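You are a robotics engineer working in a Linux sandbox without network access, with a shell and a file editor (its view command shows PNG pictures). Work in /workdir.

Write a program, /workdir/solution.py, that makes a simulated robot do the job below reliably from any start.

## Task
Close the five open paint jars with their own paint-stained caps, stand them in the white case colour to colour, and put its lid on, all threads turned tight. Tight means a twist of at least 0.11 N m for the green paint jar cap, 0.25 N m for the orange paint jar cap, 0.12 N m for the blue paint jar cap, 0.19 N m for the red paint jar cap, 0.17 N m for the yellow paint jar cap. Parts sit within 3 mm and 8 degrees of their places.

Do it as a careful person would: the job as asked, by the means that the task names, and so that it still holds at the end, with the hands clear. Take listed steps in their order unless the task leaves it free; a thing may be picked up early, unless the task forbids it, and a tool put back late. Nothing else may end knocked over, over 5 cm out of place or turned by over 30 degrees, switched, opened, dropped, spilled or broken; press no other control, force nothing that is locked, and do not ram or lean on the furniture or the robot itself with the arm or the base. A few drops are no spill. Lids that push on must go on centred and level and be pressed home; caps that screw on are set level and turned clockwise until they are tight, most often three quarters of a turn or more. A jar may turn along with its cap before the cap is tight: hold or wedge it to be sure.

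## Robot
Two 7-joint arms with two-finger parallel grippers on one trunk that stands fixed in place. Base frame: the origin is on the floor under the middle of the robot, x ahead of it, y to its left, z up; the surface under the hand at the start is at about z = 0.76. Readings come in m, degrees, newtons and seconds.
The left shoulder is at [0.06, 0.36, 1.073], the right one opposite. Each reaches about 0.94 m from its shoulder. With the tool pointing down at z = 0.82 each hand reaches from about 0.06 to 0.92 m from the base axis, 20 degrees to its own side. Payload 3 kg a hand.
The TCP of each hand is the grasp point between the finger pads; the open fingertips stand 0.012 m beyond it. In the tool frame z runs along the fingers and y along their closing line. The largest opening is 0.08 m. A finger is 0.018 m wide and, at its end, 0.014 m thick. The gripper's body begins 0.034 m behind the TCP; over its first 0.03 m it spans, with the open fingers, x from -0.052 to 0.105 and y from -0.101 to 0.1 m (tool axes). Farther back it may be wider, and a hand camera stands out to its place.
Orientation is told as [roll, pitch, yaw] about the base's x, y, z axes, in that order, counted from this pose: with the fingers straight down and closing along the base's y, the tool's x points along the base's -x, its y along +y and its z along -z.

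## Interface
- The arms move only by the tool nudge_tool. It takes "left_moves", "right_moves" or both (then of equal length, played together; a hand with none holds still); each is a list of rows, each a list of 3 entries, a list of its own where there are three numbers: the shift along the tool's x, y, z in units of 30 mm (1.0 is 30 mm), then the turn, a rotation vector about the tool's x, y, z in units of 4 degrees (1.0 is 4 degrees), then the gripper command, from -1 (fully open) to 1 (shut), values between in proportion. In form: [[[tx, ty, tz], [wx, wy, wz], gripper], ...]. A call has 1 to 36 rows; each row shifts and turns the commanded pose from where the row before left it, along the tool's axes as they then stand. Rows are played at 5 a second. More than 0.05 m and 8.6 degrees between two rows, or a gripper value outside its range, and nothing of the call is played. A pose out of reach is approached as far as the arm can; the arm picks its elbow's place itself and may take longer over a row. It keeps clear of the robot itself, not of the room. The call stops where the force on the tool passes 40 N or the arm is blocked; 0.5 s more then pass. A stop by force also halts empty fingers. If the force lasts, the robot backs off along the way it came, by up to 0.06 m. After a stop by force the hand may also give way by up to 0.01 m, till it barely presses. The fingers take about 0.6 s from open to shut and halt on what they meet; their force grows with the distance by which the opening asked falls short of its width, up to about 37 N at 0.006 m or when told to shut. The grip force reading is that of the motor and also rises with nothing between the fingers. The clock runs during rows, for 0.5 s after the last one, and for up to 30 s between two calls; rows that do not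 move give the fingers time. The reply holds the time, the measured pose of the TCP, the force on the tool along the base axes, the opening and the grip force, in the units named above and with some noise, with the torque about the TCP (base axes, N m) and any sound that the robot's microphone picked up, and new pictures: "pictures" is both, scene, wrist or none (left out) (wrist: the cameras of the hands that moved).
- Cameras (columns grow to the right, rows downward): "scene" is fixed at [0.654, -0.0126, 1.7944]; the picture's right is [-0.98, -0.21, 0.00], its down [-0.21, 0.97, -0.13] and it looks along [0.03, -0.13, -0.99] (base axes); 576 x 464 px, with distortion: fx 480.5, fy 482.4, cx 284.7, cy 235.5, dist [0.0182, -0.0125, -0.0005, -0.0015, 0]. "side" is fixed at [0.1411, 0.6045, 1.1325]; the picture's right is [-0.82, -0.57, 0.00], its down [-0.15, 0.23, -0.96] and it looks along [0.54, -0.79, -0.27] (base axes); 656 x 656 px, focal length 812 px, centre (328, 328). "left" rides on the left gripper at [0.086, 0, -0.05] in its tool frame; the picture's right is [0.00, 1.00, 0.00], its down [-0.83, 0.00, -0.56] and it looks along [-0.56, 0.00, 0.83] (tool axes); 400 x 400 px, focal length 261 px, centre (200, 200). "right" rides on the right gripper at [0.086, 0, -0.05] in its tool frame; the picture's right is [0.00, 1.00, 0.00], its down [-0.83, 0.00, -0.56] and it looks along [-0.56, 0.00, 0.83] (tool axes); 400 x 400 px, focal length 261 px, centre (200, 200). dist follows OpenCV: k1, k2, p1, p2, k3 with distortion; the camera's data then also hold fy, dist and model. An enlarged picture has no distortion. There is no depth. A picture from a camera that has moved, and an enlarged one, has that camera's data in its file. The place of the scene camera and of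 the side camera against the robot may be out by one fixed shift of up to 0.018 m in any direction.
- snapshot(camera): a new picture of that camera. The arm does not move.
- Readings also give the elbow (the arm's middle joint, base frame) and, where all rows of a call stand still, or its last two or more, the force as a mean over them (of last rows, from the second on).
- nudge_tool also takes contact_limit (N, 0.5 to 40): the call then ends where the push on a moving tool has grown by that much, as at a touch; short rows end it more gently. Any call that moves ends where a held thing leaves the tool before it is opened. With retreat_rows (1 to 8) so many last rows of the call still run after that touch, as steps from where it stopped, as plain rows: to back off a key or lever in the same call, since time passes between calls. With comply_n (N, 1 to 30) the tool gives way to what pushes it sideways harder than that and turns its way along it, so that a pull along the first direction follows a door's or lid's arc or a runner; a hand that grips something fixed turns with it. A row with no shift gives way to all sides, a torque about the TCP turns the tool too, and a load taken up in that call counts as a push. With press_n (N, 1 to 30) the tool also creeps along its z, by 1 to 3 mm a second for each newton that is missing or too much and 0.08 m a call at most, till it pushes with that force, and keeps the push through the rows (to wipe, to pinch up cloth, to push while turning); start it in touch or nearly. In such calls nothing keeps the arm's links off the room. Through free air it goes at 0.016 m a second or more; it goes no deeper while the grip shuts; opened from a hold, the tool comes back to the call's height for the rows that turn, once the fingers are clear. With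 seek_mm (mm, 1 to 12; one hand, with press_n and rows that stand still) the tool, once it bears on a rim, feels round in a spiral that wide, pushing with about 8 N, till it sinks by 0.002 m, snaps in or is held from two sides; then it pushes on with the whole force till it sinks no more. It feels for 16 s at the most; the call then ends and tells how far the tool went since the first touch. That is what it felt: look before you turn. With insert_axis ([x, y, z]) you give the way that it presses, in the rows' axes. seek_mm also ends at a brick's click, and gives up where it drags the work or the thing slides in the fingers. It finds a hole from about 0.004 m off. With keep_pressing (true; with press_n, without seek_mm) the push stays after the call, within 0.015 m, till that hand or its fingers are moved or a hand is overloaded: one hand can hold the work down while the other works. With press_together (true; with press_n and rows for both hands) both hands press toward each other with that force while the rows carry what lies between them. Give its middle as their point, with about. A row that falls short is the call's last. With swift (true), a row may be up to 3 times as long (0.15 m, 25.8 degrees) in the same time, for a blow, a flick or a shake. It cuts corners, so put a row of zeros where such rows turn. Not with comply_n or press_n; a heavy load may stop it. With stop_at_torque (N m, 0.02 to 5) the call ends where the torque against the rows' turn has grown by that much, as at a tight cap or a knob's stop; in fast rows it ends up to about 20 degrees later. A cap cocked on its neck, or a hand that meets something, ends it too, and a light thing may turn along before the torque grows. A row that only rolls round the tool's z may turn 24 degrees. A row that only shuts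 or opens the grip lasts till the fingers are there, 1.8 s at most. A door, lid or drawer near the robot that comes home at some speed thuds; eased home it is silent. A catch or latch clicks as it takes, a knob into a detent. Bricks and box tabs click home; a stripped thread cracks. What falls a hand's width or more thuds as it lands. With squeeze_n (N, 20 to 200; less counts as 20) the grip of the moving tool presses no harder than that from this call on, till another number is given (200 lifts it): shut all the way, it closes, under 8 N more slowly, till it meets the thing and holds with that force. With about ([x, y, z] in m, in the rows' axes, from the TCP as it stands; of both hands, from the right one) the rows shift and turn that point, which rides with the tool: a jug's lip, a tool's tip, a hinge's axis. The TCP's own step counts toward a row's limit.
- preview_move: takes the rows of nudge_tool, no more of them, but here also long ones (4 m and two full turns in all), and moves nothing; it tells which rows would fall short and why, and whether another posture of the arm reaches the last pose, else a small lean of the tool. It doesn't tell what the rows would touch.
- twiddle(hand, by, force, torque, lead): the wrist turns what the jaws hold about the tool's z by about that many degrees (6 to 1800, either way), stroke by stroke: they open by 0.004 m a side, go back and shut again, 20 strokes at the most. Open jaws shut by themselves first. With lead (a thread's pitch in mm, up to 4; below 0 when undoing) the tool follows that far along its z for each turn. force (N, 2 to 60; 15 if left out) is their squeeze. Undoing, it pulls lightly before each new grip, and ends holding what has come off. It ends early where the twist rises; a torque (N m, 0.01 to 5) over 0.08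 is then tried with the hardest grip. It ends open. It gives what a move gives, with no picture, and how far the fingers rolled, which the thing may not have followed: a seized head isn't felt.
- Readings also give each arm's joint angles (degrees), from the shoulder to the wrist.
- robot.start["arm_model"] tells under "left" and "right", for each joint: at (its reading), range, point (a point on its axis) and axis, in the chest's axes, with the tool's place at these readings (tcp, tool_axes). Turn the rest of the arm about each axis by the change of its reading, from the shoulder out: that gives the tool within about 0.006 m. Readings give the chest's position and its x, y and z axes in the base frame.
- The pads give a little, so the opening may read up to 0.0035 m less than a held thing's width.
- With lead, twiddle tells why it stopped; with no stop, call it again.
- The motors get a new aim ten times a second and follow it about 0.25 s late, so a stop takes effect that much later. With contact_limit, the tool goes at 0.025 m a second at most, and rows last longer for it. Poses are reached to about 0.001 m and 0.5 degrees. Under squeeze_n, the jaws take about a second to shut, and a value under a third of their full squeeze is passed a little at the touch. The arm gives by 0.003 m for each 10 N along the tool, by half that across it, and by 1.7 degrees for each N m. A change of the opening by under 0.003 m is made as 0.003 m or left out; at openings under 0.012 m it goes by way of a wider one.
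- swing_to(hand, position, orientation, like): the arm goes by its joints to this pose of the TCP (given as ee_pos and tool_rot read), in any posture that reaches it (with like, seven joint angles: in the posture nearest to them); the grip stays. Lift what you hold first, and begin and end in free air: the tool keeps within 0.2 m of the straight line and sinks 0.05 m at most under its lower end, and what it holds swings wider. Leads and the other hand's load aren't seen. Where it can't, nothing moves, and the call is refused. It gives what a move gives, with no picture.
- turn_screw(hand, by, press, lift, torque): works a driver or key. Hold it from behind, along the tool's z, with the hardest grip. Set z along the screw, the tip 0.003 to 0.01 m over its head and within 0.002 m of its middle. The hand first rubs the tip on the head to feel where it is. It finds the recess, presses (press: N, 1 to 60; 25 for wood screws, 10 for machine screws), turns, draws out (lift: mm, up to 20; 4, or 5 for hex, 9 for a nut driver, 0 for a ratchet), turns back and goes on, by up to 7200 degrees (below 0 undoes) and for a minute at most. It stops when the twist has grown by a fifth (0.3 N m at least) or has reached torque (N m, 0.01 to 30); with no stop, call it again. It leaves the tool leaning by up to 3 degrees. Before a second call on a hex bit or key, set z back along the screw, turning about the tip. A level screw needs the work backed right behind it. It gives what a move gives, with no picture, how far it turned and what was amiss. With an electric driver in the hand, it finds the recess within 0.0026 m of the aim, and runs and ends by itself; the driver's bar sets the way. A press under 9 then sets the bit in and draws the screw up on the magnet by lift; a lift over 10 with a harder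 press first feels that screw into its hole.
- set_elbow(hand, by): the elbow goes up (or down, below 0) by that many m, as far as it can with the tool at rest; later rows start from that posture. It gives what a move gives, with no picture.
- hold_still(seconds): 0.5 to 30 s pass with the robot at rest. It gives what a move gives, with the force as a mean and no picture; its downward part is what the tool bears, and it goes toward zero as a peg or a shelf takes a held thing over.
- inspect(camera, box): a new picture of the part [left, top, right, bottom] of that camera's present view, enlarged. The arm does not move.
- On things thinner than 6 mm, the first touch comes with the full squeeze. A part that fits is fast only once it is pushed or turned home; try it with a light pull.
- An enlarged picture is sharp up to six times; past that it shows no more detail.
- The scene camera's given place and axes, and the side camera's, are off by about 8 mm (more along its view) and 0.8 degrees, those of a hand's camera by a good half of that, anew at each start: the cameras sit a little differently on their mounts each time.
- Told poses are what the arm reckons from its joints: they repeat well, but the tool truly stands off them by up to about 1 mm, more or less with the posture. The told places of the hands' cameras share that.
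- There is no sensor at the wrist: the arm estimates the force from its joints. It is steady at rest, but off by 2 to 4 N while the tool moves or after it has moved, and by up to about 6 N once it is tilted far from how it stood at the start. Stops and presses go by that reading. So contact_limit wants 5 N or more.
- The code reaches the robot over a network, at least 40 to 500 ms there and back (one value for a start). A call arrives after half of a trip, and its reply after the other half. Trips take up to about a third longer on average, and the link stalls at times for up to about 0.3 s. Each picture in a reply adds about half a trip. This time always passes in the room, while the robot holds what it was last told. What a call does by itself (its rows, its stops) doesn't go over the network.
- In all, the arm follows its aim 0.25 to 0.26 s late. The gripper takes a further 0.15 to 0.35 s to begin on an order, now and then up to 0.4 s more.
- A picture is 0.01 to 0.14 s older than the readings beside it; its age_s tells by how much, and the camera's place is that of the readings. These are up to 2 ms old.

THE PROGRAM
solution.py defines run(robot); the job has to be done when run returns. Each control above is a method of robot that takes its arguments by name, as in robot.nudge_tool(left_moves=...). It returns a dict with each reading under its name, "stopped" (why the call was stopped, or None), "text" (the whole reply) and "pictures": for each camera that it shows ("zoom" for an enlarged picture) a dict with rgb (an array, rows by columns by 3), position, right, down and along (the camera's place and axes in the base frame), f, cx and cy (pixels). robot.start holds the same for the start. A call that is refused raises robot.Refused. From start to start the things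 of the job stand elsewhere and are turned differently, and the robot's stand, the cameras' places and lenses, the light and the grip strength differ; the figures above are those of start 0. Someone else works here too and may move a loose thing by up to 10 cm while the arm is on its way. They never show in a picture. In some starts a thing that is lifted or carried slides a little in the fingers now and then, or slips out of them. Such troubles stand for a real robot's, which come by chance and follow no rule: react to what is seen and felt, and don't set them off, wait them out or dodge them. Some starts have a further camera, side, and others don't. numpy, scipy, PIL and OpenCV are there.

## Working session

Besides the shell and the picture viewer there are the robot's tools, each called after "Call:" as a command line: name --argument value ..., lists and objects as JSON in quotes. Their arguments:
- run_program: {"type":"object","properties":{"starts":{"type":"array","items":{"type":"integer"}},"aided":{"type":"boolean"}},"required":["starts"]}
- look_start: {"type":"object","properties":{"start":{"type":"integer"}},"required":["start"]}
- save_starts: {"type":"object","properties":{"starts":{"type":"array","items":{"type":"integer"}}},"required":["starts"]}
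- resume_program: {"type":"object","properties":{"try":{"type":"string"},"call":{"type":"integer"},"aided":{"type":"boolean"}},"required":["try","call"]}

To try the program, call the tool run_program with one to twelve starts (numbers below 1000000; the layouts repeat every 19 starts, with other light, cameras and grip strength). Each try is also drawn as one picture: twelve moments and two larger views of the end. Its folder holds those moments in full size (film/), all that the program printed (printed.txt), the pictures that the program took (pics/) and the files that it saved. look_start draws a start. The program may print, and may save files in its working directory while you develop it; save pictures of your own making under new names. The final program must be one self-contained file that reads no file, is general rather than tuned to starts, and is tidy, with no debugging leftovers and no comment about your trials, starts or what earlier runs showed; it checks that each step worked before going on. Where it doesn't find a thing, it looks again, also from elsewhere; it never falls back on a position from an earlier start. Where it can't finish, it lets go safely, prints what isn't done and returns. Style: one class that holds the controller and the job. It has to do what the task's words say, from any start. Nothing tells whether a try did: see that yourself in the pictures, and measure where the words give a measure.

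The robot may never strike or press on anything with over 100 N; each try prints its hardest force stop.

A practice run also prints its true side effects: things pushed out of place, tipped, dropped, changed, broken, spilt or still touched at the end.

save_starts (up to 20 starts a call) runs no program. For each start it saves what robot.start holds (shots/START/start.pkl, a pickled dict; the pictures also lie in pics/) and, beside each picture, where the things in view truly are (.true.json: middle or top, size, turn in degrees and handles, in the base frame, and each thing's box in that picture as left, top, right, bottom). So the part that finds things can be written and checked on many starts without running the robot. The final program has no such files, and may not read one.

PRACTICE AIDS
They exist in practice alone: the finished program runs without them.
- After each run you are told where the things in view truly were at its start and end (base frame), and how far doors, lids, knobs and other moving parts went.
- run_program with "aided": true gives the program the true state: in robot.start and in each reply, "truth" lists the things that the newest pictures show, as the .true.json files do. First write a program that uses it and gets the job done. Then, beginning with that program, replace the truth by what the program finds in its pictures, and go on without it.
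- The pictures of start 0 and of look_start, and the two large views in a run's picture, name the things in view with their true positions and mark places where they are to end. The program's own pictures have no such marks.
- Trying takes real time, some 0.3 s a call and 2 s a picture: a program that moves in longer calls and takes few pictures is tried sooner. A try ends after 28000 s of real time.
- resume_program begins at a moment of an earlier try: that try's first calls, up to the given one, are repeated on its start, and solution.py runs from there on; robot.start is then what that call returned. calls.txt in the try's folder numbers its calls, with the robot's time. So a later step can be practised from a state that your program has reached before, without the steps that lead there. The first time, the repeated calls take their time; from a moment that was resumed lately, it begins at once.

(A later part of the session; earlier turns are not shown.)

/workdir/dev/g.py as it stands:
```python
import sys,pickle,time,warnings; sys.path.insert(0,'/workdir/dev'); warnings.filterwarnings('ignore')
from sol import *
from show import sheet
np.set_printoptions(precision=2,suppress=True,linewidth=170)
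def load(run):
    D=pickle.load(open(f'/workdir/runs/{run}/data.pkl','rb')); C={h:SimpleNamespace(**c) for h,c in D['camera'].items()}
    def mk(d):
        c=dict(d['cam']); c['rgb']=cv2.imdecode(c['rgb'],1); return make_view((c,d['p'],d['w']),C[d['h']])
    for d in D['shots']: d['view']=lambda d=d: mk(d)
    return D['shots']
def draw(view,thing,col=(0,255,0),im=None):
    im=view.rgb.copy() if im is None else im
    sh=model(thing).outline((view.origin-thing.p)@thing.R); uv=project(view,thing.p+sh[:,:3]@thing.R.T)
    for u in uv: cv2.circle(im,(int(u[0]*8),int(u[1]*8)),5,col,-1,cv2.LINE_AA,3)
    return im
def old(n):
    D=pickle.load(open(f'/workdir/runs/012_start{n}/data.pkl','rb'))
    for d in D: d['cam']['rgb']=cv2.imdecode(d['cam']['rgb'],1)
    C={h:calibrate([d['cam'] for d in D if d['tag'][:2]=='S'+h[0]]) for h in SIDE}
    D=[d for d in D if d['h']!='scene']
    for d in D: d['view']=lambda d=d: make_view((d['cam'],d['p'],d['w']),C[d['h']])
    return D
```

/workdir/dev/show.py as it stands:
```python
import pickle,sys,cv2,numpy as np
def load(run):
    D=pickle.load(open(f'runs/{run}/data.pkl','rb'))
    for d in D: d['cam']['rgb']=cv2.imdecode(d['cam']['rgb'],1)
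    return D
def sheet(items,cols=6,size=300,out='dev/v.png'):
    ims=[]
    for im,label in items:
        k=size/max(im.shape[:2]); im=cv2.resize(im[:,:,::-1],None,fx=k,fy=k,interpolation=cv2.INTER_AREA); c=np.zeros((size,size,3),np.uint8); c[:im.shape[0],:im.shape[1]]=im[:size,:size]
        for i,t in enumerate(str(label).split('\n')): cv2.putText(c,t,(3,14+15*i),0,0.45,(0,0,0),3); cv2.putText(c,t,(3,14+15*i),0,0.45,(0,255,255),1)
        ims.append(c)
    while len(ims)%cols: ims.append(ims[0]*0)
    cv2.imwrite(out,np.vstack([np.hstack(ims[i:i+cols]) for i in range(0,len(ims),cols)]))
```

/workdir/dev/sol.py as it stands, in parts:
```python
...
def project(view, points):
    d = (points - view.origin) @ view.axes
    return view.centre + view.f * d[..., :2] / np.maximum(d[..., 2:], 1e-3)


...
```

Call:
run_program --starts '[101,1002,2003,3004,4005,5006,6007,7008,8009,9010,10011,11012]'

```text
start 101: the program ran to its end; ended at 1103 s after 565 calls; force stops 0; side effects: none; picture: runs/024_start101/film.png
truly, at the start (base frame, m): paint case middle [0.503, -0.165, 0.769], turned -70.0 degrees; red paint jar middle [0.615, -0.136, 0.779], turned -90.0 degrees; orange paint jar middle [0.615, -0.272, 0.779], turned -90.0 degrees; yellow paint jar middle [0.615, -0.068, 0.779], turned -90.0 degrees; green paint jar middle [0.615, 0.0, 0.779], turned -90.0 degrees; blue paint jar middle [0.615, -0.204, 0.779], turned -90.0 degrees; paint case lid middle [0.551, 0.06, 0.782], turned -87.0 degrees; red paint jar cap middle [0.808, -0.402, 0.766], turned -90.0 degrees; orange paint jar cap middle [0.834, -0.352, 0.766], turned -90.0 degrees; yellow paint jar cap middle [0.808, -0.335, 0.766], turned -90.0 degrees; green paint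 jar cap middle [0.838, -0.383, 0.766], turned -90.0 degrees; blue paint jar cap middle [0.865, -0.364, 0.766], turned -90.0 degrees; glue gun trigger middle [0.651, -0.432, 0.78], slid to -0.0 (shut 0.0, open 0.014); glue gun middle [0.666, -0.416, 0.782], turned 7.0 degrees; glue gun stand middle [0.73, -0.435, 0.79], turned to 0.0 degrees (shut 0.0, open 80.0); sponge middle [0.56, 0.24, 0.776]
truly, at the end (base frame, m): paint case middle [0.504, -0.164, 0.769], turned -70.0 degrees; red paint jar middle [0.478, -0.091, 0.783], turned 78.0 degrees; orange paint jar middle [0.491, -0.127, 0.783], turned 103.0 degrees; yellow paint jar middle [0.504, -0.163, 0.783], turned 76.0 degrees; green paint jar middle [0.517, -0.199, 0.783], turned 142.0 degrees; blue paint jar middle [0.531, -0.235, 0.783], turned 73.0 degrees; paint case lid middle [0.504, -0.164, 0.788], turned -70.0 degrees; red paint jar cap middle [0.478, -0.091, 0.799], turned -69.0 degrees; orange paint jar cap middle [0.491, -0.127, 0.799], turned 3.0 degrees; yellow paint jar cap middle [0.504, -0.163, 0.799], turned -47.0 degrees; green paint jar cap middle [0.517, -0.199, 0.799], turned 116.0 degrees; blue paint jar cap middle [0.531, -0.235, 0.799], turned -43.0 degrees; sanding block middle [0.565, 0.42, 0.775], turned -96.0 degrees; sponge middle [0.56, 0.24, 0.776]; glue gun trigger middle [0.651, -0.432, 0.78], slid to -0.0 (shut 0.0, open 0.014); glue gun middle [0.666, -0.416, 0.782], turned 7.0 degrees
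truly, parts that move: glue gun trigger slides from 0 (shut) to 14 (open) mm: -0 at the start, -0 to -0 on the way, -0 at the end; glue gun stand turns from 0 (shut) to 80 (open) degrees: 0 at the start, 0 to 0 on the way, 0 at the end; steel box lid turns from 0 (shut) to 105 (open) degrees: -0 at the start, -0 to -0 on the way, -0 at the end
Done: the jars are closed tight, in the case and under the lid.

start 1002: the program ran to its end; ended at 1756 s after 1276 calls; force stops 0; side effects: none; picture: runs/024_start1002/film.png
truly, at the start (base frame, m): paint case middle [0.529, -0.092, 0.769], turned -94.0 degrees; red paint jar middle [0.615, -0.086, 0.779], turned -90.0 degrees; orange paint jar middle [0.615, -0.222, 0.779], turned -90.0 degrees; yellow paint jar middle [0.615, -0.018, 0.779], turned -90.0 degrees; green paint jar middle [0.615, 0.05, 0.779], turned -90.0 degrees; blue paint jar middle [0.638, -0.147, 0.779], turned -89.0 degrees; paint case lid middle [0.599, 0.165, 0.782], turned 176.0 degrees; red paint jar cap middle [0.808, -0.352, 0.766], turned -90.0 degrees; orange paint jar cap middle [0.834, -0.302, 0.766], turned -90.0 degrees; yellow paint jar cap middle [0.808, -0.285, 0.766], turned -90.0 degrees; green paint jar cap middle [0.838, -0.333, 0.766], turned -90.0 degrees; blue paint jar cap middle [0.89, -0.304, 0.766], turned -89.0 degrees; glue gun trigger middle [0.651, -0.382, 0.78], slid to -0.0 (shut 0.0, open 0.014); glue gun middle [0.666, -0.366, 0.782], turned 7.0 degrees; glue gun stand middle [0.73, -0.385, 0.79], turned to 0.0 degrees (shut 0.0, open 80.0); sponge middle [0.56, 0.29, 0.776]
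truly, at the end (base frame, m): paint case middle [0.53, -0.092, 0.769], turned -94.0 degrees; red paint jar middle [0.536, -0.016, 0.783], turned 36.0 degrees; orange paint jar middle [0.532, -0.053, 0.783], turned 68.0 degrees; yellow paint jar middle [0.53, -0.091, 0.783], turned 39.0 degrees; green paint jar middle [0.571, 0.05, 0.775], turned 85.0 degrees; blue paint jar middle [0.525, -0.167, 0.783], turned 67.0 degrees; paint case lid middle [0.599, 0.165, 0.782], turned 176.0 degrees; red paint jar cap middle [0.536, -0.016, 0.799], turned -98.0 degrees; orange paint jar cap middle [0.532, -0.053, 0.799], turned -68.0 degrees; yellow paint jar cap middle [0.53, -0.091, 0.799], turned -39.0 degrees; green paint jar cap middle [0.555, 0.051, 0.775], turned -95.0 degrees; blue paint jar cap middle [0.525, -0.167, 0.799], turned -17.0 degrees; sponge middle [0.56, 0.29, 0.776]; sanding block middle [0.565, 0.47, 0.775], turned -96.0 degrees; glue gun middle [0.666, -0.366, 0.782], turned 7.0 degrees; glue gun trigger middle [0.651, -0.382, 0.78], slid to -0.0 (shut 0.0, open 0.014)
truly, parts that move: glue gun trigger slides from 0 (shut) to 14 (open) mm: -0 at the start, -0 to -0 on the way, -0 at the end; glue gun stand turns from 0 (shut) to 80 (open) degrees: 0 at the start, 0 to 0 on the way, 0 at the end; steel box lid turns from 0 (shut) to 105 (open) degrees: -0 at the start, -0 to -0 on the way, -0 at the end; rear axle turns from 0 (shut) to 360 (open) degrees: 0 at the start, 0 to 0 on the way, 0 at the end
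915 s: the right hand was stopped: stopped in row 4 (right hand): the held thing left the tool; the commanded pose is now the measured one
1024 s: the green closed jar is not to be seen
1035 s: the green closed jar is not where it was
1125 s: the green closed jar is not to be seen
1136 s: the green closed jar is not where it was
1231 s: the green closed jar is not to be seen
1241 s: the green closed jar is not where it was
1335 s: the green closed jar is not to be seen
1345 s: the green closed jar is not where it was
1435 s: the green closed jar is not to be seen
1447 s: the green closed jar is not where it was
1542 s: the green closed jar is not to be seen
1552 s: the green closed jar is not where it was
1662 s: the green closed jar is not where it was
Not done: the green jar is not in the case; the lid is not on.

start 2003: the program ran to its end; ended at 1014 s after 586 calls; force stops 0; side effects: none; picture: runs/024_start2003/film.png
truly, at the start (base frame, m): paint case middle [0.482, -0.094, 0.769], turned 77.0 degrees; red paint jar middle [0.565, -0.036, 0.779], turned -90.0 degrees; orange paint jar middle [0.565, -0.172, 0.779], turned -90.0 degrees; yellow paint jar middle [0.565, 0.032, 0.779], turned -90.0 degrees; green paint jar middle [0.565, 0.1, 0.779], turned -90.0 degrees; blue paint jar middle [0.566, -0.121, 0.779], turned -84.0 degrees; paint case lid middle [0.457, 0.16, 0.782], turned -77.0 degrees; red paint jar cap middle [0.758, -0.302, 0.766], turned -90.0 degrees; orange paint jar cap middle [0.784, -0.252, 0.766], turned -90.0 degrees; yellow paint jar cap middle [0.758, -0.235, 0.766], turned -90.0 degrees; green paint jar cap middle [0.788, -0.283, 0.766], turned -90.0 degrees; blue paint jar cap middle [0.83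, -0.256, 0.766], turned -84.0 degrees; glue gun trigger middle [0.601, -0.332, 0.78], slid to -0.0 (shut 0.0, open 0.014); glue gun middle [0.616, -0.316, 0.782], turned 7.0 degrees; glue gun stand middle [0.68, -0.335, 0.79], turned to 0.0 degrees (shut 0.0, open 80.0); sponge middle [0.51, 0.34, 0.776]
truly, at the end (base frame, m): paint case middle [0.483, -0.093, 0.769], turned 77.0 degrees; red paint jar middle [0.466, -0.166, 0.783], turned -26.0 degrees; orange paint jar middle [0.475, -0.129, 0.783], turned 55.0 degrees; yellow paint jar middle [0.483, -0.092, 0.783], turned 21.0 degrees; green paint jar middle [0.492, -0.056, 0.783], turned 29.0 degrees; blue paint jar middle [0.501, -0.02, 0.783], turned 57.0 degrees; paint case lid middle [0.483, -0.093, 0.788], turned -103.0 degrees; red paint jar cap middle [0.466, -0.166, 0.799], turned -159.0 degrees; orange paint jar cap middle [0.475, -0.129, 0.799], turned -59.0 degrees; yellow paint jar cap middle [0.483, -0.092, 0.799], turned -46.0 degrees; green paint jar cap middle [0.492, -0.056, 0.799], turned -109.0 degrees; blue paint jar cap middle [0.501, -0.02, 0.799], turned -122.0 degrees; sponge middle [0.51, 0.34, 0.776]; glue gun middle [0.616, -0.316, 0.782], turned 7.0 degrees; glue gun trigger middle [0.601, -0.332, 0.78], slid to -0.0 (shut 0.0, open 0.014); wooden plaque middle [0.63, 0.345, 0.766], turned -86.0 degrees
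truly, parts that move: glue gun trigger slides from 0 (shut) to 14 (open) mm: -0 at the start, -0 to -0 on the way, -0 at the end; glue gun stand turns from 0 (shut) to 80 (open) degrees: 0 at the start, 0 to 0 on the way, 0 at the end; rear axle turns from 0 (shut) to 360 (open) degrees: 0 at the start, 0 to 0 on the way, 0 at the end; steel box lid turns from 0 (shut) to 105 (open) degrees: -0 at the start, -0 to -0 on the way, -0 at the end
Done: the jars are closed tight, in the case and under the lid.

start 3004: the program ran to its end; ended at 981 s after 582 calls; force stops 0; side effects: none; picture: runs/024_start3004/film.png
truly, at the start (base frame, m): paint case middle [0.464, -0.064, 0.769], turned -83.0 degrees; red paint jar middle [0.565, -0.036, 0.779], turned -90.0 degrees; orange paint jar middle [0.565, -0.172, 0.779], turned -90.0 degrees; yellow paint jar middle [0.565, 0.032, 0.779], turned -90.0 degrees; green paint jar middle [0.565, 0.1, 0.779], turned -90.0 degrees; blue paint jar middle [0.573, -0.091, 0.779], turned -91.0 degrees; paint case lid middle [0.486, 0.161, 0.782], turned -103.0 degrees; red paint jar cap middle [0.758, -0.302, 0.766], turned -90.0 degrees; orange paint jar cap middle [0.784, -0.252, 0.766], turned -90.0 degrees; yellow paint jar cap middle [0.758, -0.235, 0.766], turned -90.0 degrees; green paint jar cap middle [0.788, -0.283, 0.766], turned -90.0 degrees; blue paint jar cap middle [0.82, -0.255, 0.766], turned -91.0 degrees; glue gun trigger middle [0.601, -0.332, 0.78], slid to -0.0 (shut 0.0, open 0.014); glue gun middle [0.616, -0.316, 0.782], turned 7.0 degrees; sponge middle [0.51, 0.34, 0.776]; glue gun stand middle [0.68, -0.335, 0.79], turned to 0.0 degrees (shut 0.0, open 80.0)
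truly, at the end (base frame, m): paint case middle [0.465, -0.064, 0.769], turned -83.0 degrees; red paint jar middle [0.456, 0.012, 0.783], turned 49.0 degrees; orange paint jar middle [0.459, -0.026, 0.783], turned 53.0 degrees; yellow paint jar middle [0.465, -0.063, 0.783], turned 46.0 degrees; green paint jar middle [0.469, -0.102, 0.783], turned 38.0 degrees; blue paint jar middle [0.474, -0.14, 0.783], turned 52.0 degrees; paint case lid middle [0.465, -0.064, 0.788], turned -83.0 degrees; red paint jar cap middle [0.456, 0.012, 0.799], turned -87.0 degrees; orange paint jar cap middle [0.459, -0.026, 0.799], turned 2.0 degrees; yellow paint jar cap middle [0.465, -0.063, 0.799], turned -26.0 degrees; green paint jar cap middle [0.469, -0.102, 0.799], turned -89.0 degrees; blue paint jar cap middle [0.474, -0.14, 0.799], turned -28.0 degrees; sponge middle [0.51, 0.34, 0.776]; glue gun middle [0.616, -0.316, 0.782], turned 7.0 degrees; glue gun trigger middle [0.601, -0.332, 0.78], slid to -0.0 (shut 0.0, open 0.014); sanding block middle [0.515, 0.52, 0.775], turned -96.0 degrees
truly, parts that move: glue gun trigger slides from 0 (shut) to 14 (open) mm: -0 at the start, -0 to -0 on the way, -0 at the end; glue gun stand turns from 0 (shut) to 80 (open) degrees: 0 at the start, 0 to 0 on the way, 0 at the end; rear axle turns from 0 (shut) to 360 (open) degrees: 0 at the start, 0 to 0 on the way, 0 at the end; steel box lid turns from 0 (shut) to 105 (open) degrees: -0 at the start, -0 to -0 on the way, -0 at the end
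Done: the jars are closed tight, in the case and under the lid.

start 4005: the program ran to its end; ended at 1927 s after 1331 calls; force stops 0; side effects: none; picture: runs/024_start4005/film.png
truly, at the start (base frame, m): paint case middle [0.462, -0.072, 0.769], turned -118.0 degrees; red paint jar middle [0.565, -0.036, 0.779], turned -90.0 degrees; orange paint jar middle [0.565, -0.172, 0.779], turned -90.0 degrees; yellow paint jar middle [0.565, 0.032, 0.779], turned -90.0 degrees; green paint jar middle [0.565, 0.1, 0.779], turned -90.0 degrees; blue paint jar middle [0.565, -0.104, 0.779], turned -90.0 degrees; paint case lid middle [0.56, 0.195, 0.782], turned -179.0 degrees; red paint jar cap middle [0.758, -0.302, 0.766], turned -90.0 degrees; orange paint jar cap middle [0.784, -0.252, 0.766], turned -90.0 degrees; yellow paint jar cap middle [0.758, -0.235, 0.766], turned -90.0 degrees; green paint jar cap middle [0.788, -0.283, 0.766], turned -90.0 degrees; blue paint jar cap middle [0.815, -0.264, 0.766], turned -90.0 degrees; sponge middle [0.51, 0.34, 0.776]; wooden plaque middle [0.63, 0.345, 0.766], turned -86.0 degrees; mixing cup middle [0.76, 0.29, 0.776], turned -90.0 degrees; mixing cup middle [0.755, 0.365, 0.776], turned -90.0 degrees
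truly, at the end (base frame, m): paint case middle [0.461, -0.072, 0.769], turned -118.0 degrees; red paint jar middle [0.496, -0.005, 0.783], turned 32.0 degrees; orange paint jar middle [0.479, -0.038, 0.783], turned 27.0 degrees; yellow paint jar middle [0.461, -0.07, 0.783], turned 14.0 degrees; green paint jar middle [0.443, -0.104, 0.783], turned 13.0 degrees; blue paint jar middle [0.579, -0.085, 0.775], turned 77.0 degrees; paint case lid middle [0.56, 0.195, 0.782], turned -179.0 degrees; red paint jar cap middle [0.496, -0.005, 0.799], turned -101.0 degrees; orange paint jar cap middle [0.479, -0.038, 0.799], turned -62.0 degrees; yellow paint jar cap middle [0.461, -0.07, 0.799], turned -112.0 degrees; green paint jar cap middle [0.443, -0.104, 0.799], turned -123.0 degrees; blue paint jar cap middle [0.592, -0.076, 0.776], turned -62.0 degrees; sponge middle [0.51, 0.34, 0.776]; glue gun middle [0.616, -0.316, 0.782], turned 7.0 degrees; glue gun trigger middle [0.601, -0.332, 0.78], slid to -0.0 (shut 0.0, open 0.014); sanding block middle [0.515, 0.52, 0.775], turned -96.0 degrees
truly, parts that move: glue gun trigger slides from 0 (shut) to 14 (open) mm: -0 at the start, -0 to -0 on the way, -0 at the end; rear axle turns from 0 (shut) to 360 (open) degrees: 0 at the start, 0 to 0 on the way, 0 at the end; glue gun stand turns from 0 (shut) to 80 (open) degrees: 0 at the start, 0 to 0 on the way, 0 at the end; steel box lid turns from 0 (shut) to 105 (open) degrees: -0 at the start, -0 to -0 on the way, -0 at the end
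968 s: the right hand was stopped: stopped in row 4 (right hand): the held thing left the tool; the commanded pose is now the measured one
1132 s: the right hand was stopped: stopped in row 5 (right hand): the held thing left the tool; the commanded pose is now the measured one
1236 s: the blue closed jar is not to be seen
1247 s: the blue closed jar is not where it was
1341 s: the blue closed jar is not to be seen
1352 s: the blue closed jar is not where it was
1470 s: the blue closed jar is not where it was
1557 s: the blue closed jar is not to be seen
1571 s: the blue closed jar is not where it was
1654 s: the blue closed jar is not to be seen
1666 s: the blue closed jar is not where it was
1750 s: the blue closed jar is not to be seen
1764 s: the blue closed jar is not where it was
1850 s: the blue closed jar is not to be seen
1865 s: the blue closed jar is not where it was
Not done: the blue jar is not in the case; the lid is not on.

start 5006: the program ran to its end; ended at 1133 s after 553 calls; force stops 0; side effects: none; picture: runs/024_start5006/film.png
truly, at the start (base frame, m): paint case middle [0.573, -0.211, 0.769], turned -111.0 degrees; red paint jar middle [0.665, -0.136, 0.779], turned -90.0 degrees; orange paint jar middle [0.665, -0.272, 0.779], turned -90.0 degrees; yellow paint jar middle [0.665, -0.068, 0.779], turned -90.0 degrees; green paint jar middle [0.665, 0.0, 0.779], turned -90.0 degrees; blue paint jar middle [0.666, -0.207, 0.779], turned -87.0 degrees; paint case lid middle [0.554, 0.012, 0.782], turned -90.0 degrees; red paint jar cap middle [0.858, -0.402, 0.766], turned -90.0 degrees; orange paint jar cap middle [0.884, -0.352, 0.766], turned -90.0 degrees; yellow paint jar cap middle [0.858, -0.335, 0.766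], turned -90.0 degrees; green paint jar cap middle [0.888, -0.383, 0.766], turned -90.0 degrees; blue paint jar cap middle [0.924, -0.353, 0.766], turned -87.0 degrees; glue gun trigger middle [0.701, -0.432, 0.78], slid to -0.0 (shut 0.0, open 0.014); glue gun middle [0.716, -0.416, 0.782], turned 7.0 degrees; sponge middle [0.61, 0.24, 0.776]; glue gun stand middle [0.78, -0.435, 0.79], turned to 0.0 degrees (shut 0.0, open 80.0)
truly, at the end (base frame, m): paint case middle [0.575, -0.209, 0.769], turned -111.0 degrees; red paint jar middle [0.601, -0.138, 0.783], turned -16.0 degrees; orange paint jar middle [0.588, -0.173, 0.783], turned 59.0 degrees; yellow paint jar middle [0.575, -0.208, 0.783], turned 29.0 degrees; green paint jar middle [0.561, -0.244, 0.783], turned 16.0 degrees; blue paint jar middle [0.548, -0.28, 0.783], turned 47.0 degrees; paint case lid middle [0.575, -0.209, 0.788], turned -111.0 degrees; red paint jar cap middle [0.601, -0.138, 0.799], turned -56.0 degrees; orange paint jar cap middle [0.588, -0.173, 0.799], turned -52.0 degrees; yellow paint jar cap middle [0.575, -0.208, 0.799], turned -55.0 degrees; green paint jar cap middle [0.561, -0.244, 0.799], turned -24.0 degrees; blue paint jar cap middle [0.548, -0.28, 0.799], turned -26.0 degrees; sanding block middle [0.615, 0.42, 0.775], turned -96.0 degrees; sponge middle [0.61, 0.24, 0.776]; glue gun trigger middle [0.701, -0.432, 0.78], slid to -0.0 (shut 0.0, open 0.014); glue gun middle [0.716, -0.416, 0.782], turned 7.0 degrees
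truly, parts that move: glue gun trigger slides from 0 (shut) to 14 (open) mm: -0 at the start, -0 to -0 on the way, -0 at the end; glue gun stand turns from 0 (shut) to 80 (open) degrees: 0 at the start, 0 to 0 on the way, 0 at the end; steel box lid turns from 0 (shut) to 105 (open) degrees: -0 at the start, -0 to -0 on the way, -0 at the end; rear axle turns from 0 (shut) to 360 (open) degrees: 0 at the start, 0 to 0 on the way, 0 at the end
Done: the jars are closed tight, in the case and under the lid.

start 6007: the program ran to its end; ended at 1020 s after 586 calls; force stops 0; side effects: none; picture: runs/024_start6007/film.png
truly, at the start (base frame, m): paint case middle [0.47, -0.033, 0.769], turned -83.0 degrees; red paint jar middle [0.565, 0.014, 0.779], turned -90.0 degrees; orange paint jar middle [0.565, -0.122, 0.779], turned -90.0 degrees; yellow paint jar middle [0.565, 0.082, 0.779], turned -90.0 degrees; green paint jar middle [0.565, 0.15, 0.779], turned -90.0 degrees; blue paint jar middle [0.567, -0.074, 0.779], turned -84.0 degrees; paint case lid middle [0.46, 0.206, 0.782], turned -61.0 degrees; red paint jar cap middle [0.758, -0.252, 0.766], turned -90.0 degrees; orange paint jar cap middle [0.784, -0.202, 0.766], turned -90.0 degrees; yellow paint jar cap middle [0.758, -0.185, 0.766], turned -90.0 degrees; green paint jar cap middle [0.788, -0.233, 0.766], turned -90.0 degrees; blue paint jar cap middle [0.833, -0.206, 0.766], turned -84.0 degrees; glue gun trigger middle [0.601, -0.282, 0.78], slid to -0.0 (shut 0.0, open 0.014); glue gun middle [0.616, -0.266, 0.782], turned 7.0 degrees; glue gun stand middle [0.68, -0.285, 0.79], turned to 0.0 degrees (shut 0.0, open 80.0); sponge middle [0.51, 0.39, 0.776]
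truly, at the end (base frame, m): paint case middle [0.471, -0.032, 0.769], turned -83.0 degrees; red paint jar middle [0.463, 0.044, 0.783], turned 55.0 degrees; orange paint jar middle [0.467, 0.006, 0.783], turned 54.0 degrees; yellow paint jar middle [0.471, -0.032, 0.783], turned 53.0 degrees; green paint jar middle [0.476, -0.07, 0.783], turned 72.0 degrees; blue paint jar middle [0.481, -0.107, 0.783], turned 48.0 degrees; paint case lid middle [0.472, -0.033, 0.788], turned -83.0 degrees; red paint jar cap middle [0.463, 0.044, 0.799], turned 32.0 degrees; orange paint jar cap middle [0.467, 0.006, 0.799], turned -57.0 degrees; yellow paint jar cap middle [0.471, -0.032, 0.799], turned -16.0 degrees; green paint jar cap middle [0.476, -0.07, 0.799], turned -49.0 degrees; blue paint jar cap middle [0.481, -0.107, 0.799], turned -118.0 degrees; sponge middle [0.51, 0.39, 0.776]; glue gun middle [0.616, -0.266, 0.782], turned 7.0 degrees; rear axle middle [0.558, -0.477, 0.772], turned to 0.0 degrees (shut 0.0, open 360.0); glue gun trigger middle [0.601, -0.282, 0.78], slid to -0.0 (shut 0.0, open 0.014)
truly, parts that move: glue gun trigger slides from 0 (shut) to 14 (open) mm: -0 at the start, -0 to -0 on the way, -0 at the end; glue gun stand turns from 0 (shut) to 80 (open) degrees: 0 at the start, 0 to 0 on the way, 0 at the end; rear axle turns from 0 (shut) to 360 (open) degrees: 0 at the start, 0 to 0 on the way, 0 at the end; steel box lid turns from 0 (shut) to 105 (open) degrees: -0 at the start, -0 to -0 on the way, -0 at the end
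Done: the jars are closed tight, in the case and under the lid.

start 7008: the program ran to its end; ended at 1830 s after 1466 calls; force stops 0; side effects: none; picture: runs/024_start7008/film.png
truly, at the start (base frame, m): paint case middle [0.508, -0.031, 0.769], turned -105.0 degrees; red paint jar middle [0.615, 0.014, 0.779], turned -90.0 degrees; orange paint jar middle [0.615, -0.122, 0.779], turned -90.0 degrees; yellow paint jar middle [0.615, 0.082, 0.779], turned -90.0 degrees; green paint jar middle [0.615, 0.15, 0.779], turned -90.0 degrees; blue paint jar middle [0.615, -0.054, 0.779], turned -90.0 degrees; paint case lid middle [0.622, 0.256, 0.782], turned -180.0 degrees; red paint jar cap middle [0.808, -0.252, 0.766], turned -90.0 degrees; orange paint jar cap middle [0.834, -0.202, 0.766], turned -90.0 degrees; yellow paint jar cap middle [0.808, -0.185, 0.766], turned -90.0 degrees; green paint jar cap middle [0.838, -0.233, 0.766], turned -90.0 degrees; blue paint jar cap middle [0.865, -0.214, 0.766], turned -90.0 degrees; clay pot middle [0.64, -0.65, 0.794], turned -90.0 degrees; glue gun cord middle [0.618, -0.55, 0.766]; toy truck middle [0.615, -0.512, 0.785], turned -78.0 degrees; front axle middle [0.622, -0.543, 0.772], turned to 0.0 degrees (shut 0.0, open 360.0)
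truly, at the end (base frame, m): paint case middle [0.506, -0.029, 0.769], turned -104.0 degrees; red paint jar middle [0.607, 0.013, 0.775], turned 69.0 degrees; orange paint jar middle [0.516, 0.007, 0.783], turned 35.0 degrees; yellow paint jar middle [0.507, -0.029, 0.783], turned 34.0 degrees; green paint jar middle [0.496, -0.066, 0.783], turned 28.0 degrees; blue paint jar middle [0.488, -0.103, 0.783], turned 22.0 degrees; paint case lid middle [0.622, 0.256, 0.782], turned -180.0 degrees; red paint jar cap middle [0.623, 0.007, 0.775], turned -111.0 degrees; orange paint jar cap middle [0.516, 0.007, 0.799], turned 133.0 degrees; yellow paint jar cap middle [0.507, -0.029, 0.799], turned -77.0 degrees; green paint jar cap middle [0.496, -0.066, 0.799], turned 11.0 degrees; blue paint jar cap middle [0.488, -0.103, 0.799], turned -50.0 degrees; sponge middle [0.56, 0.39, 0.776]; rear axle middle [0.608, -0.477, 0.772], turned to 0.0 degrees (shut 0.0, open 360.0); glue gun middle [0.666, -0.266, 0.782], turned 7.0 degrees; glue gun trigger middle [0.651, -0.282, 0.78], slid to -0.0 (shut 0.0, open 0.014)
truly, parts that move: front axle turns from 0 (shut) to 360 (open) degrees: 0 at the start, 0 to 0 on the way, 0 at the end; rear axle turns from 0 (shut) to 360 (open) degrees: 0 at the start, 0 to 0 on the way, 0 at the end; glue gun trigger slides from 0 (shut) to 14 (open) mm: -0 at the start, -0 to -0 on the way, -0 at the end; glue gun stand turns from 0 (shut) to 80 (open) degrees: 0 at the start, 0 to 0 on the way, 0 at the end; steel box lid turns from 0 (shut) to 105 (open) degrees: -0 at the start, -0 to -0 on the way, -0 at the end
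840 s: the right hand was stopped: stopped in row 5 (right hand): the held thing left the tool; the commanded pose is now the measured one
929 s: the red closed jar is not to be seen
937 s: the red closed jar is not where it was
1018 s: the red closed jar is not to be seen
1027 s: the red closed jar is not where it was
1106 s: the red closed jar is not to be seen
1116 s: the red closed jar is not where it was
1195 s: the red closed jar is not to be seen
1205 s: the red closed jar is not where it was
1280 s: the red closed jar is not to be seen
1290 s: the red closed jar is not where it was
1364 s: the red closed jar is not to be seen
1373 s: the right hand did not reach its place
1449 s: the red closed jar is not to be seen
1459 s: the right hand did not reach its place
1535 s: the red closed jar is not to be seen
1548 s: the orange closed jar has slid in the fingers
1604 s: the orange jar does not stand in its well
1629 s: the right hand did not reach its place
1699 s: the green jar does not stand in its well
1765 s: the right hand did not reach its place
1775 s: the green closed jar has slid in the fingers
Not done: the red jar is not in the case; the lid is not on.

start 8009: the program ran to its end; ended at 1034 s after 575 calls; force stops 0; side effects: none; picture: runs/024_start8009/film.png
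truly, at the start (base frame, m): paint case middle [0.471, -0.098, 0.769], turned -101.0 degrees; red paint jar middle [0.565, -0.036, 0.779], turned -90.0 degrees; orange paint jar middle [0.565, -0.172, 0.779], turned -90.0 degrees; yellow paint jar middle [0.565, 0.032, 0.779], turned -90.0 degrees; green paint jar middle [0.565, 0.1, 0.779], turned -90.0 degrees; blue paint jar middle [0.565, -0.104, 0.779], turned -90.0 degrees; paint case lid middle [0.491, 0.162, 0.782], turned -80.0 degrees; red paint jar cap middle [0.758, -0.302, 0.766], turned -90.0 degrees; orange paint jar cap middle [0.784, -0.252, 0.766], turned -90.0 degrees; yellow paint jar cap middle [0.758, -0.235, 0.766], turned -90.0 degrees; green paint jar cap middle [0.788, -0.283, 0.766], turned -90.0 degrees; blue paint jar cap middle [0.815, -0.264, 0.766], turned -90.0 degrees; glue gun trigger middle [0.601, -0.332, 0.78], slid to -0.0 (shut 0.0, open 0.014); glue gun middle [0.616, -0.316, 0.782], turned 7.0 degrees; glue gun stand middle [0.68, -0.335, 0.79], turned to 0.0 degrees (shut 0.0, open 80.0); clay saucer middle [0.701, -0.356, 0.767], turned -90.0 degrees
truly, at the end (base frame, m): paint case middle [0.472, -0.096, 0.769], turned -101.0 degrees; red paint jar middle [0.487, -0.022, 0.783], turned 27.0 degrees; orange paint jar middle [0.479, -0.058, 0.783], turned 43.0 degrees; yellow paint jar middle [0.472, -0.096, 0.783], turned 39.0 degrees; green paint jar middle [0.465, -0.133, 0.783], turned 83.0 degrees; blue paint jar middle [0.458, -0.17, 0.783], turned 28.0 degrees; paint case lid middle [0.472, -0.097, 0.788], turned -101.0 degrees; red paint jar cap middle [0.487, -0.022, 0.799], turned -110.0 degrees; orange paint jar cap middle [0.479, -0.058, 0.799],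 turned -45.0 degrees; yellow paint jar cap middle [0.472, -0.096, 0.799], turned -74.0 degrees; green paint jar cap middle [0.465, -0.133, 0.799], turned -44.0 degrees; blue paint jar cap middle [0.458, -0.17, 0.799], turned -136.0 degrees; sponge middle [0.51, 0.34, 0.776]; glue gun middle [0.616, -0.316, 0.782], turned 7.0 degrees; glue gun trigger middle [0.601, -0.332, 0.78], slid to -0.0 (shut 0.0, open 0.014); sanding block middle [0.515, 0.52, 0.775], turned -96.0 degrees
truly, parts that move: glue gun trigger slides from 0 (shut) to 14 (open) mm: -0 at the start, -0 to -0 on the way, -0 at the end; glue gun stand turns from 0 (shut) to 80 (open) degrees: 0 at the start, 0 to 0 on the way, 0 at the end; rear axle turns from 0 (shut) to 360 (open) degrees: 0 at the start, 0 to 0 on the way, 0 at the end; steel box lid turns from 0 (shut) to 105 (open) degrees: -0 at the start, -0 to -0 on the way, -0 at the end
Done: the jars are closed tight, in the case and under the lid.

start 9010: the program ran to its end; ended at 928 s after 550 calls; force stops 0; side effects: none; picture: runs/024_start9010/film.png
truly, at the start (base frame, m): paint case middle [0.553, -0.158, 0.769], turned 85.0 degrees; red paint jar middle [0.665, -0.086, 0.779], turned -90.0 degrees; orange paint jar middle [0.665, -0.222, 0.779], turned -90.0 degrees; yellow paint jar middle [0.665, -0.018, 0.779], turned -90.0 degrees; green paint jar middle [0.665, 0.05, 0.779], turned -90.0 degrees; blue paint jar middle [0.665, -0.154, 0.779], turned -90.0 degrees; paint case lid middle [0.57, 0.113, 0.782], turned -112.0 degrees; red paint jar cap middle [0.858, -0.352, 0.766], turned -90.0 degrees; orange paint jar cap middle [0.884, -0.302, 0.766], turned -90.0 degrees; yellow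 paint jar cap middle [0.858, -0.285, 0.766], turned -90.0 degrees; green paint jar cap middle [0.888, -0.333, 0.766], turned -90.0 degrees; blue paint jar cap middle [0.915, -0.314, 0.766], turned -90.0 degrees; sponge middle [0.61, 0.29, 0.776]; glue gun trigger middle [0.701, -0.382, 0.78], slid to -0.0 (shut 0.0, open 0.014); glue gun middle [0.716, -0.366, 0.782], turned 7.0 degrees; wooden plaque middle [0.73, 0.295, 0.766], turned -86.0 degrees
truly, at the end (base frame, m): paint case middle [0.554, -0.158, 0.769], turned 86.0 degrees; red paint jar middle [0.547, -0.233, 0.783], turned 56.0 degrees; orange paint jar middle [0.551, -0.196, 0.783], turned 53.0 degrees; yellow paint jar middle [0.554, -0.158, 0.783], turned 32.0 degrees; green paint jar middle [0.556, -0.12, 0.783], turned 46.0 degrees; blue paint jar middle [0.559, -0.082, 0.783], turned 48.0 degrees; paint case lid middle [0.554, -0.158, 0.788], turned -94.0 degrees; red paint jar cap middle [0.547, -0.233, 0.799], turned 20.0 degrees; orange paint jar cap middle [0.551, -0.196, 0.799], turned -39.0 degrees; yellow paint jar cap middle [0.554, -0.158, 0.799], turned -69.0 degrees; green paint jar cap middle [0.556, -0.12, 0.799], turned 21.0 degrees; blue paint jar cap middle [0.559, -0.082, 0.799], turned -10.0 degrees; sponge middle [0.61, 0.29, 0.776]; sanding block middle [0.615, 0.47, 0.775], turned -96.0 degrees; glue gun middle [0.716, -0.366, 0.782], turned 7.0 degrees; glue gun trigger middle [0.701, -0.382, 0.78], slid to -0.0 (shut 0.0, open 0.014)
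truly, parts that move: glue gun trigger slides from 0 (shut) to 14 (open) mm: -0 at the start, -0 to -0 on the way, -0 at the end; glue gun stand turns from 0 (shut) to 80 (open) degrees: 0 at the start, 0 to 0 on the way, 0 at the end; steel box lid turns from 0 (shut) to 105 (open) degrees: -0 at the start, -0 to -0 on the way, -0 at the end; rear axle turns from 0 (shut) to 360 (open) degrees: 0 at the start, 0 to 0 on the way, 0 at the end
Done: the jars are closed tight, in the case and under the lid.

start 10011: the program ran to its end; ended at 938 s after 560 calls; force stops 0; side effects: none; picture: runs/024_start10011/film.png
truly, at the start (base frame, m): paint case middle [0.519, -0.122, 0.769], turned -107.0 degrees; red paint jar middle [0.615, -0.086, 0.779], turned -90.0 degrees; orange paint jar middle [0.615, -0.222, 0.779], turned -90.0 degrees; yellow paint jar middle [0.615, -0.018, 0.779], turned -90.0 degrees; green paint jar middle [0.615, 0.05, 0.779], turned -90.0 degrees; blue paint jar middle [0.615, -0.154, 0.779], turned -90.0 degrees; paint case lid middle [0.525, 0.161, 0.782], turned -176.0 degrees; red paint jar cap middle [0.808, -0.352, 0.766], turned -90.0 degrees; orange paint jar cap middle [0.834, -0.302, 0.766], turned -90.0 degrees; yellow paint jar cap middle [0.808, -0.285, 0.766], turned -90.0 degrees; green paint jar cap middle [0.838, -0.333, 0.766], turned -90.0 degrees; blue paint jar cap middle [0.865, -0.314, 0.766], turned -90.0 degrees; glue gun trigger middle [0.651, -0.382, 0.78], slid to -0.0 (shut 0.0, open 0.014); glue gun middle [0.666, -0.366, 0.782], turned 7.0 degrees; sponge middle [0.56, 0.29, 0.776]; wooden plaque middle [0.68, 0.295, 0.766], turned -86.0 degrees
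truly, at the end (base frame, m): paint case middle [0.52, -0.121, 0.769], turned -107.0 degrees; red paint jar middle [0.542, -0.048, 0.783], turned 100.0 degrees; orange paint jar middle [0.531, -0.086, 0.783], turned 56.0 degrees; yellow paint jar middle [0.521, -0.121, 0.783], turned 47.0 degrees; green paint jar middle [0.51, -0.158, 0.783], turned 18.0 degrees; blue paint jar middle [0.498, -0.194, 0.783], turned 32.0 degrees; paint case lid middle [0.52, -0.121, 0.788], turned -107.0 degrees; red paint jar cap middle [0.542, -0.048, 0.799], turned 51.0 degrees; orange paint jar cap middle [0.531, -0.086, 0.799], turned -40.0 degrees; yellow paint jar cap middle [0.521, -0.121, 0.799], turned -71.0 degrees; green paint jar cap middle [0.51, -0.158, 0.799], turned 10.0 degrees; blue paint jar cap middle [0.498, -0.194, 0.799], turned -52.0 degrees; sponge middle [0.56, 0.29, 0.776]; sanding block middle [0.565, 0.47, 0.775], turned -96.0 degrees; glue gun middle [0.666, -0.366, 0.782], turned 7.0 degrees; glue gun trigger middle [0.651, -0.382, 0.78], slid to -0.0 (shut 0.0, open 0.014)
truly, parts that move: glue gun trigger slides from 0 (shut) to 14 (open) mm: -0 at the start, -0 to -0 on the way, -0 at the end; glue gun stand turns from 0 (shut) to 80 (open) degrees: 0 at the start, 0 to 0 on the way, 0 at the end; steel box lid turns from 0 (shut) to 105 (open) degrees: -0 at the start, -0 to -0 on the way, -0 at the end; rear axle turns from 0 (shut) to 360 (open) degrees: 0 at the start, 0 to 0 on the way, 0 at the end
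Done: the jars are closed tight, in the case and under the lid.

start 11012: the program ran to its end; ended at 975 s after 570 calls; force stops 0; side effects: none; picture: runs/024_start11012/film.png
truly, at the start (base frame, m): paint case middle [0.457, -0.131, 0.769], turned -85.0 degrees; red paint jar middle [0.565, -0.086, 0.779], turned -90.0 degrees; orange paint jar middle [0.565, -0.222, 0.779], turned -90.0 degrees; yellow paint jar middle [0.565, -0.018, 0.779], turned -90.0 degrees; green paint jar middle [0.565, 0.05, 0.779], turned -90.0 degrees; blue paint jar middle [0.565, -0.154, 0.779], turned -90.0 degrees; paint case lid middle [0.47, 0.112, 0.782], turned -104.0 degrees; red paint jar cap middle [0.758, -0.352, 0.766], turned -90.0 degrees; orange paint jar cap middle [0.784, -0.302, 0.766], turned -90.0 degrees; yellow paint jar cap middle [0.758, -0.285, 0.766], turned -90.0 degrees; green paint jar cap middle [0.788, -0.333, 0.766], turned -90.0 degrees; blue paint jar cap middle [0.815, -0.314, 0.766], turned -90.0 degrees; glue gun trigger middle [0.601, -0.382, 0.78], slid to -0.0 (shut 0.0, open 0.014); glue gun middle [0.617, -0.366, 0.782], turned 7.0 degrees; glue gun stand middle [0.68, -0.385, 0.79], turned to 0.0 degrees (shut 0.0, open 80.0); clay saucer middle [0.701, -0.405, 0.767], turned -90.0 degrees
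truly, at the end (base frame, m): paint case middle [0.458, -0.127, 0.769], turned -85.0 degrees; red paint jar middle [0.452, -0.052, 0.783], turned 48.0 degrees; orange paint jar middle [0.454, -0.089, 0.783], turned 78.0 degrees; yellow paint jar middle [0.459, -0.127, 0.783], turned 61.0 degrees; green paint jar middle [0.463, -0.164, 0.783], turned 42.0 degrees; blue paint jar middle [0.466, -0.203, 0.783], turned 53.0 degrees; paint case lid middle [0.459, -0.127, 0.788], turned -85.0 degrees; red paint jar cap middle [0.452, -0.052, 0.799], turned -89.0 degrees; orange paint jar cap middle [0.454, -0.089, 0.799], turned -71.0 degrees; yellow paint jar cap middle [0.459, -0.127, 0.799], turned -11.0 degrees; green paint jar cap middle [0.463, -0.164, 0.799], turned -89.0 degrees; blue paint jar cap middle [0.466, -0.203, 0.799], turned -30.0 degrees; sponge middle [0.51, 0.29, 0.776]; sanding block middle [0.515, 0.47, 0.775], turned -96.0 degrees; glue gun middle [0.617, -0.366, 0.782], turned 7.0 degrees; glue gun trigger middle [0.601, -0.382, 0.78], slid to -0.0 (shut 0.0, open 0.014)
truly, parts that move: glue gun trigger slides from 0 (shut) to 14 (open) mm: -0 at the start, -0 to -0 on the way, -0 at the end; glue gun stand turns from 0 (shut) to 80 (open) degrees: 0 at the start, 0 to 0 on the way, 0 at the end; rear axle turns from 0 (shut) to 360 (open) degrees: 0 at the start, 0 to 0 on the way, 0 at the end; steel box lid turns from 0 (shut) to 105 (open) degrees: -0 at the start, -0 to -0 on the way, -0 at the end
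Done: the jars are closed tight, in the case and under the lid.
```

```bash
cd /workdir/runs; for s in 1002 4005 7008; do grep -B4 -A4 "STOP" 024_start$s/log.txt | cut -c1-150; echo; done; sed -n '/^136[0-9]/,$p' 024_start7008/log.txt | grep -v "scan\|fit" | cut -c1-140 | head -60
```

```text
 900.3 STOW call 491 green closed jar [0.6168 0.0485]
 907.7   measure green closed jar [0.6172 0.0482] [ 0.4 -0.3  0. ] 
 911.5   feel take<stow<stow_jars right short 0.7 [0.6167 0.0486 0.8003] False
 913.2   clasp right 0.03 0.0291 27.9
 913.2 STOP 498 travel<hover<stow<stow_jars stopped in row 4 (right hand): the held thing left the tool; the commanded pose is now the measured one
 914.7 MISHAP 498 the right hand was stopped: stopped in row 4 (right hand): the held thing left the tool; the commanded pose is now the measured one 
 918.2 SEARCH call 499  case [ 0.5302 -0.0921] ['case']
 927.8 READ_CASE call 504
 932.7 SEARCH call 508 green closed jar [0.6172 0.0482] ['closed jar']

 951.8 STOW call 517 red closed jar [ 0.5669 -0.035 ]
 960.2   measure red closed jar [ 0.5669 -0.0357] [ 0.  -0.7  0. ] 
 964.4   feel take<stow<stow_jars right short 1.0 [ 0.5669 -0.0347  0.8003] False
 966.3   clasp right 0.03 0.0285 28.1
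 966.3 STOP 524 travel<hover<stow<stow_jars stopped in row 4 (right hand): the held thing left the tool; the commanded pose is now the measured one
 967.8 MISHAP 524 the right hand was stopped: stopped in row 4 (right hand): the held thing left the tool; the commanded pose is now the measured one 
 971.9 SEARCH call 525  case [ 0.4622 -0.0713] ['case']
 982.5 READ_CASE call 530
 987.2 SEARCH call 533 red closed jar [ 0.5669 -0.0357] ['closed jar']
--
1116.8 STOW call 607 blue closed jar [ 0.5675 -0.1038]
1124.3   measure blue closed jar [ 0.5684 -0.1031] [0.9 0.7 0. ] 
1128.6   feel take<stow<stow_jars right short 1.0 [ 0.5685 -0.1024  0.8007] False
1130.5   clasp right 0.033 0.0315 27.9
1130.5 STOP 614 travel<hover<stow<stow_jars stopped in row 5 (right hand): the held thing left the tool; the commanded pose is now the measured one
1132.1 MISHAP 614 the right hand was stopped: stopped in row 5 (right hand): the held thing left the tool; the commanded pose is now the measured one 
1135.8 SEARCH call 616  case [ 0.4617 -0.071 ] ['case']
1144.6 READ_CASE call 620
1149.3 SEARCH call 623 blue closed jar [ 0.5684 -0.1031] ['closed jar']

 825.7 STOW call 502 red closed jar [0.6171 0.0145]
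 833.6   measure red closed jar [0.6179 0.0135] [ 0.8 -1.   0. ] 
 837.0   feel take<stow<stow_jars right short 0.8 [0.6179 0.0143 0.7997] False
 838.7   clasp right 0.03 0.0293 31.8
 838.7 STOP 510 travel<hover<stow<stow_jars stopped in row 5 (right hand): the held thing left the tool; the commanded pose is now the measured one
 840.3 MISHAP 510 the right hand was stopped: stopped in row 5 (right hand): the held thing left the tool; the commanded pose is now the measured one 
 844.4 SEARCH call 511  case [ 0.5073 -0.0314] ['case']
 854.3 READ_CASE call 516
 858.3 SEARCH call 519 red closed jar [0.6179 0.0135] ['closed jar']

1363.6 MISHAP 1066 the red closed jar is not to be seen ['refind', 'search']
1363.6 STOW call 1066 red closed jar [0.6179 0.0135]
1370.3   measure red closed jar [0.6179 0.0135] [0. 0. 0.] UNSEEN
1372.9 MISHAP 1072 the right hand did not reach its place ['stow', 'take', 'hover', 'aim', 'travel', 'arrive']
1377.0 SEARCH call 1074 red closed jar [0.6179 0.0135] ['closed jar']
1448.6 MISHAP 1160 the red closed jar is not to be seen ['refind', 'search']
1448.6 STOW call 1160 red closed jar [0.6179 0.0135]
1455.3   measure red closed jar [0.6179 0.0135] [0. 0. 0.] UNSEEN
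1458.7 MISHAP 1166 the right hand did not reach its place ['stow', 'take', 'hover', 'aim', 'travel', 'arrive']
1462.1 SEARCH call 1167 red closed jar [0.6179 0.0135] ['closed jar']
1534.7 MISHAP 1255 the red closed jar is not to be seen ['refind', 'search']
1534.7 STOW call 1255 orange closed jar [ 0.6174 -0.1207]
1540.9   measure orange closed jar [ 0.6184 -0.1199] [1.  0.8 0. ] 
1544.5   feel take<stow<stow_jars right short 0.6 [ 0.6185 -0.1194  0.8003] False
1546.1   clasp right 0.03 0.0293 31.9
1548.1   measure orange well [0.5146 0.0061] [0.  0.2 0. ] 
1548.1 MISHAP 1265 the orange closed jar has slid in the fingers ['stow', 'check_load', 'check_load']
1552.3   feel set_down<clear_hands<s right short 14.0 [ 0.6191 -0.1198  0.808 ] True
1557.4 SEARCH call 1270  case [ 0.5053 -0.031 ] ['case']
1565.8 READ_CASE call 1275
1571.2 SEARCH call 1279 orange closed jar [ 0.6184 -0.1199] ['closed jar']
1579.2 STOW call 1286 orange closed jar [ 0.6193 -0.1226]
1585.3   measure orange closed jar [ 0.6195 -0.1211] [0.3 1.5 0. ] 
1588.8   feel take<stow<stow_jars right short 1.2 [ 0.6205 -0.1213  0.8007] False
1590.3   clasp right 0.03 0.0289 32.1
1592.3   measure orange well [0.5145 0.0058] [0.4 0.4 0. ] 
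1592.3   load [ 0.1  0.2 -0. ]
1597.0   feel lower<stow<stow_jars right short 6.9 [0.5148 0.006  0.8047] True
1599.1 READ_CASE call 1300
1604.4 MISHAP 1303 the orange jar does not stand in its well ['stow']
1608.8 SEARCH call 1304  case [ 0.505  -0.0311] ['case']
1618.5 READ_CASE call 1309
1623.4 STOW call 1313 yellow closed jar [0.6164 0.083 ]
1629.2 MISHAP 1316 the right hand did not reach its place ['stow', 'take', 'hover', 'travel', 'arrive']
1633.3 SEARCH call 1318 yellow closed jar [0.6164 0.083 ] ['closed jar']
1644.8 STOW call 1327 yellow closed jar [0.6167 0.0811]
1650.7   measure yellow closed jar [0.6168 0.0821] [0.1 1.  0. ] 
1654.0   feel take<stow<stow_jars right short 0.2 [0.6168 0.082  0.8002] False
1655.7   clasp right 0.03 0.0293 32.0
1658.5   measure yellow well [ 0.5055 -0.0303] [0.3 1.1 0. ] 
1658.5   load [0.9 0.2 0.1]
1663.9   feel lower<stow<stow_jars right short 6.9 [ 0.5059 -0.0294  0.8044] True
1666.0 READ_CASE call 1341
1671.2 STOW call 1344 green closed jar [0.617  0.1526]
1678.6   measure green closed jar [0.6167 0.1522] [-0.3 -0.4  0. ] 
1682.2   feel take<stow<stow_jars right short 1.0 [0.6175 0.1521 0.7994] False
1683.9   clasp right 0.03 0.0293 32.0
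1687.3   measure green well [ 0.4966 -0.0666] [0.2 0.9 0. ] 
1687.3   load [0.3 0.2 0.1]
1691.8   feel lower<stow<stow_jars right short 6.8 [ 0.4973 -0.0663  0.8034] True
1693.8 READ_CASE call 1359
1699.1 MISHAP 1362 the green jar does not stand in its well ['stow']
1703.7 SEARCH call 1363  case [ 0.5055 -0.0302] ['case']
1713.2 READ_CASE call 1368
1718.0 SEARCH call 1372 green closed jar [ 0.4966 -0.0666] ['closed jar']
1765.3 MISHAP 1423 the right hand did not reach its place ['refind', 'search', 'overlook', 'aim', 'travel', 'arrive']
1765.3 STOW call 1423 green closed jar [ 0.4966 -0.0666]
1769.1   measure green closed jar [ 0.4977 -0.0613] [1.  5.3 0. ] 
1772.9   feel take<stow<stow_jars right short 0.6 [ 0.498  -0.0618  0.7999] False
1774.2   clasp right 0.03 0.0293 32.0
```

```bash
cd /workdir/dev && cat > u20.py <<'E'
from g import *
L={'024_start1002':(930,1030,[0.571,0.05],[0.555,0.051]),'024_start4005':(1140,1240,[0.579,-0.085],[0.592,-0.076]),'024_start7008':(850,930,[0.607,0.013],[0.623,0.007]),'023_start77':(1470,1530,[0.523,-0.07],[0.519,-0.054])}
ims=[];out={}
for r,(a,b,j,c) in L.items():
    D=load(r); P=np.r_[j,0.775]; n=0; out[r]=(j,c,[])
    for d in D:
        if a<d['t']<b and 'scan' in d['tag']:
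            v=d['view'](); uv=project(v,P); inside=(uv>50).all() and (uv<350).all()
            out[r][2].append((v,inside))
            if inside and n<5: n+=1; ims.append((v.rgb,'%s %.0f'%(r[-4:],d['t'])))
    ims+=[(np.zeros((400,400,3),np.uint8),'')]*(5-n)
pickle.dump(out,open('lying.pkl','wb'))
sheet(ims,5,320,'v.png')
E
python u20.py
```

```text
(no output)
```

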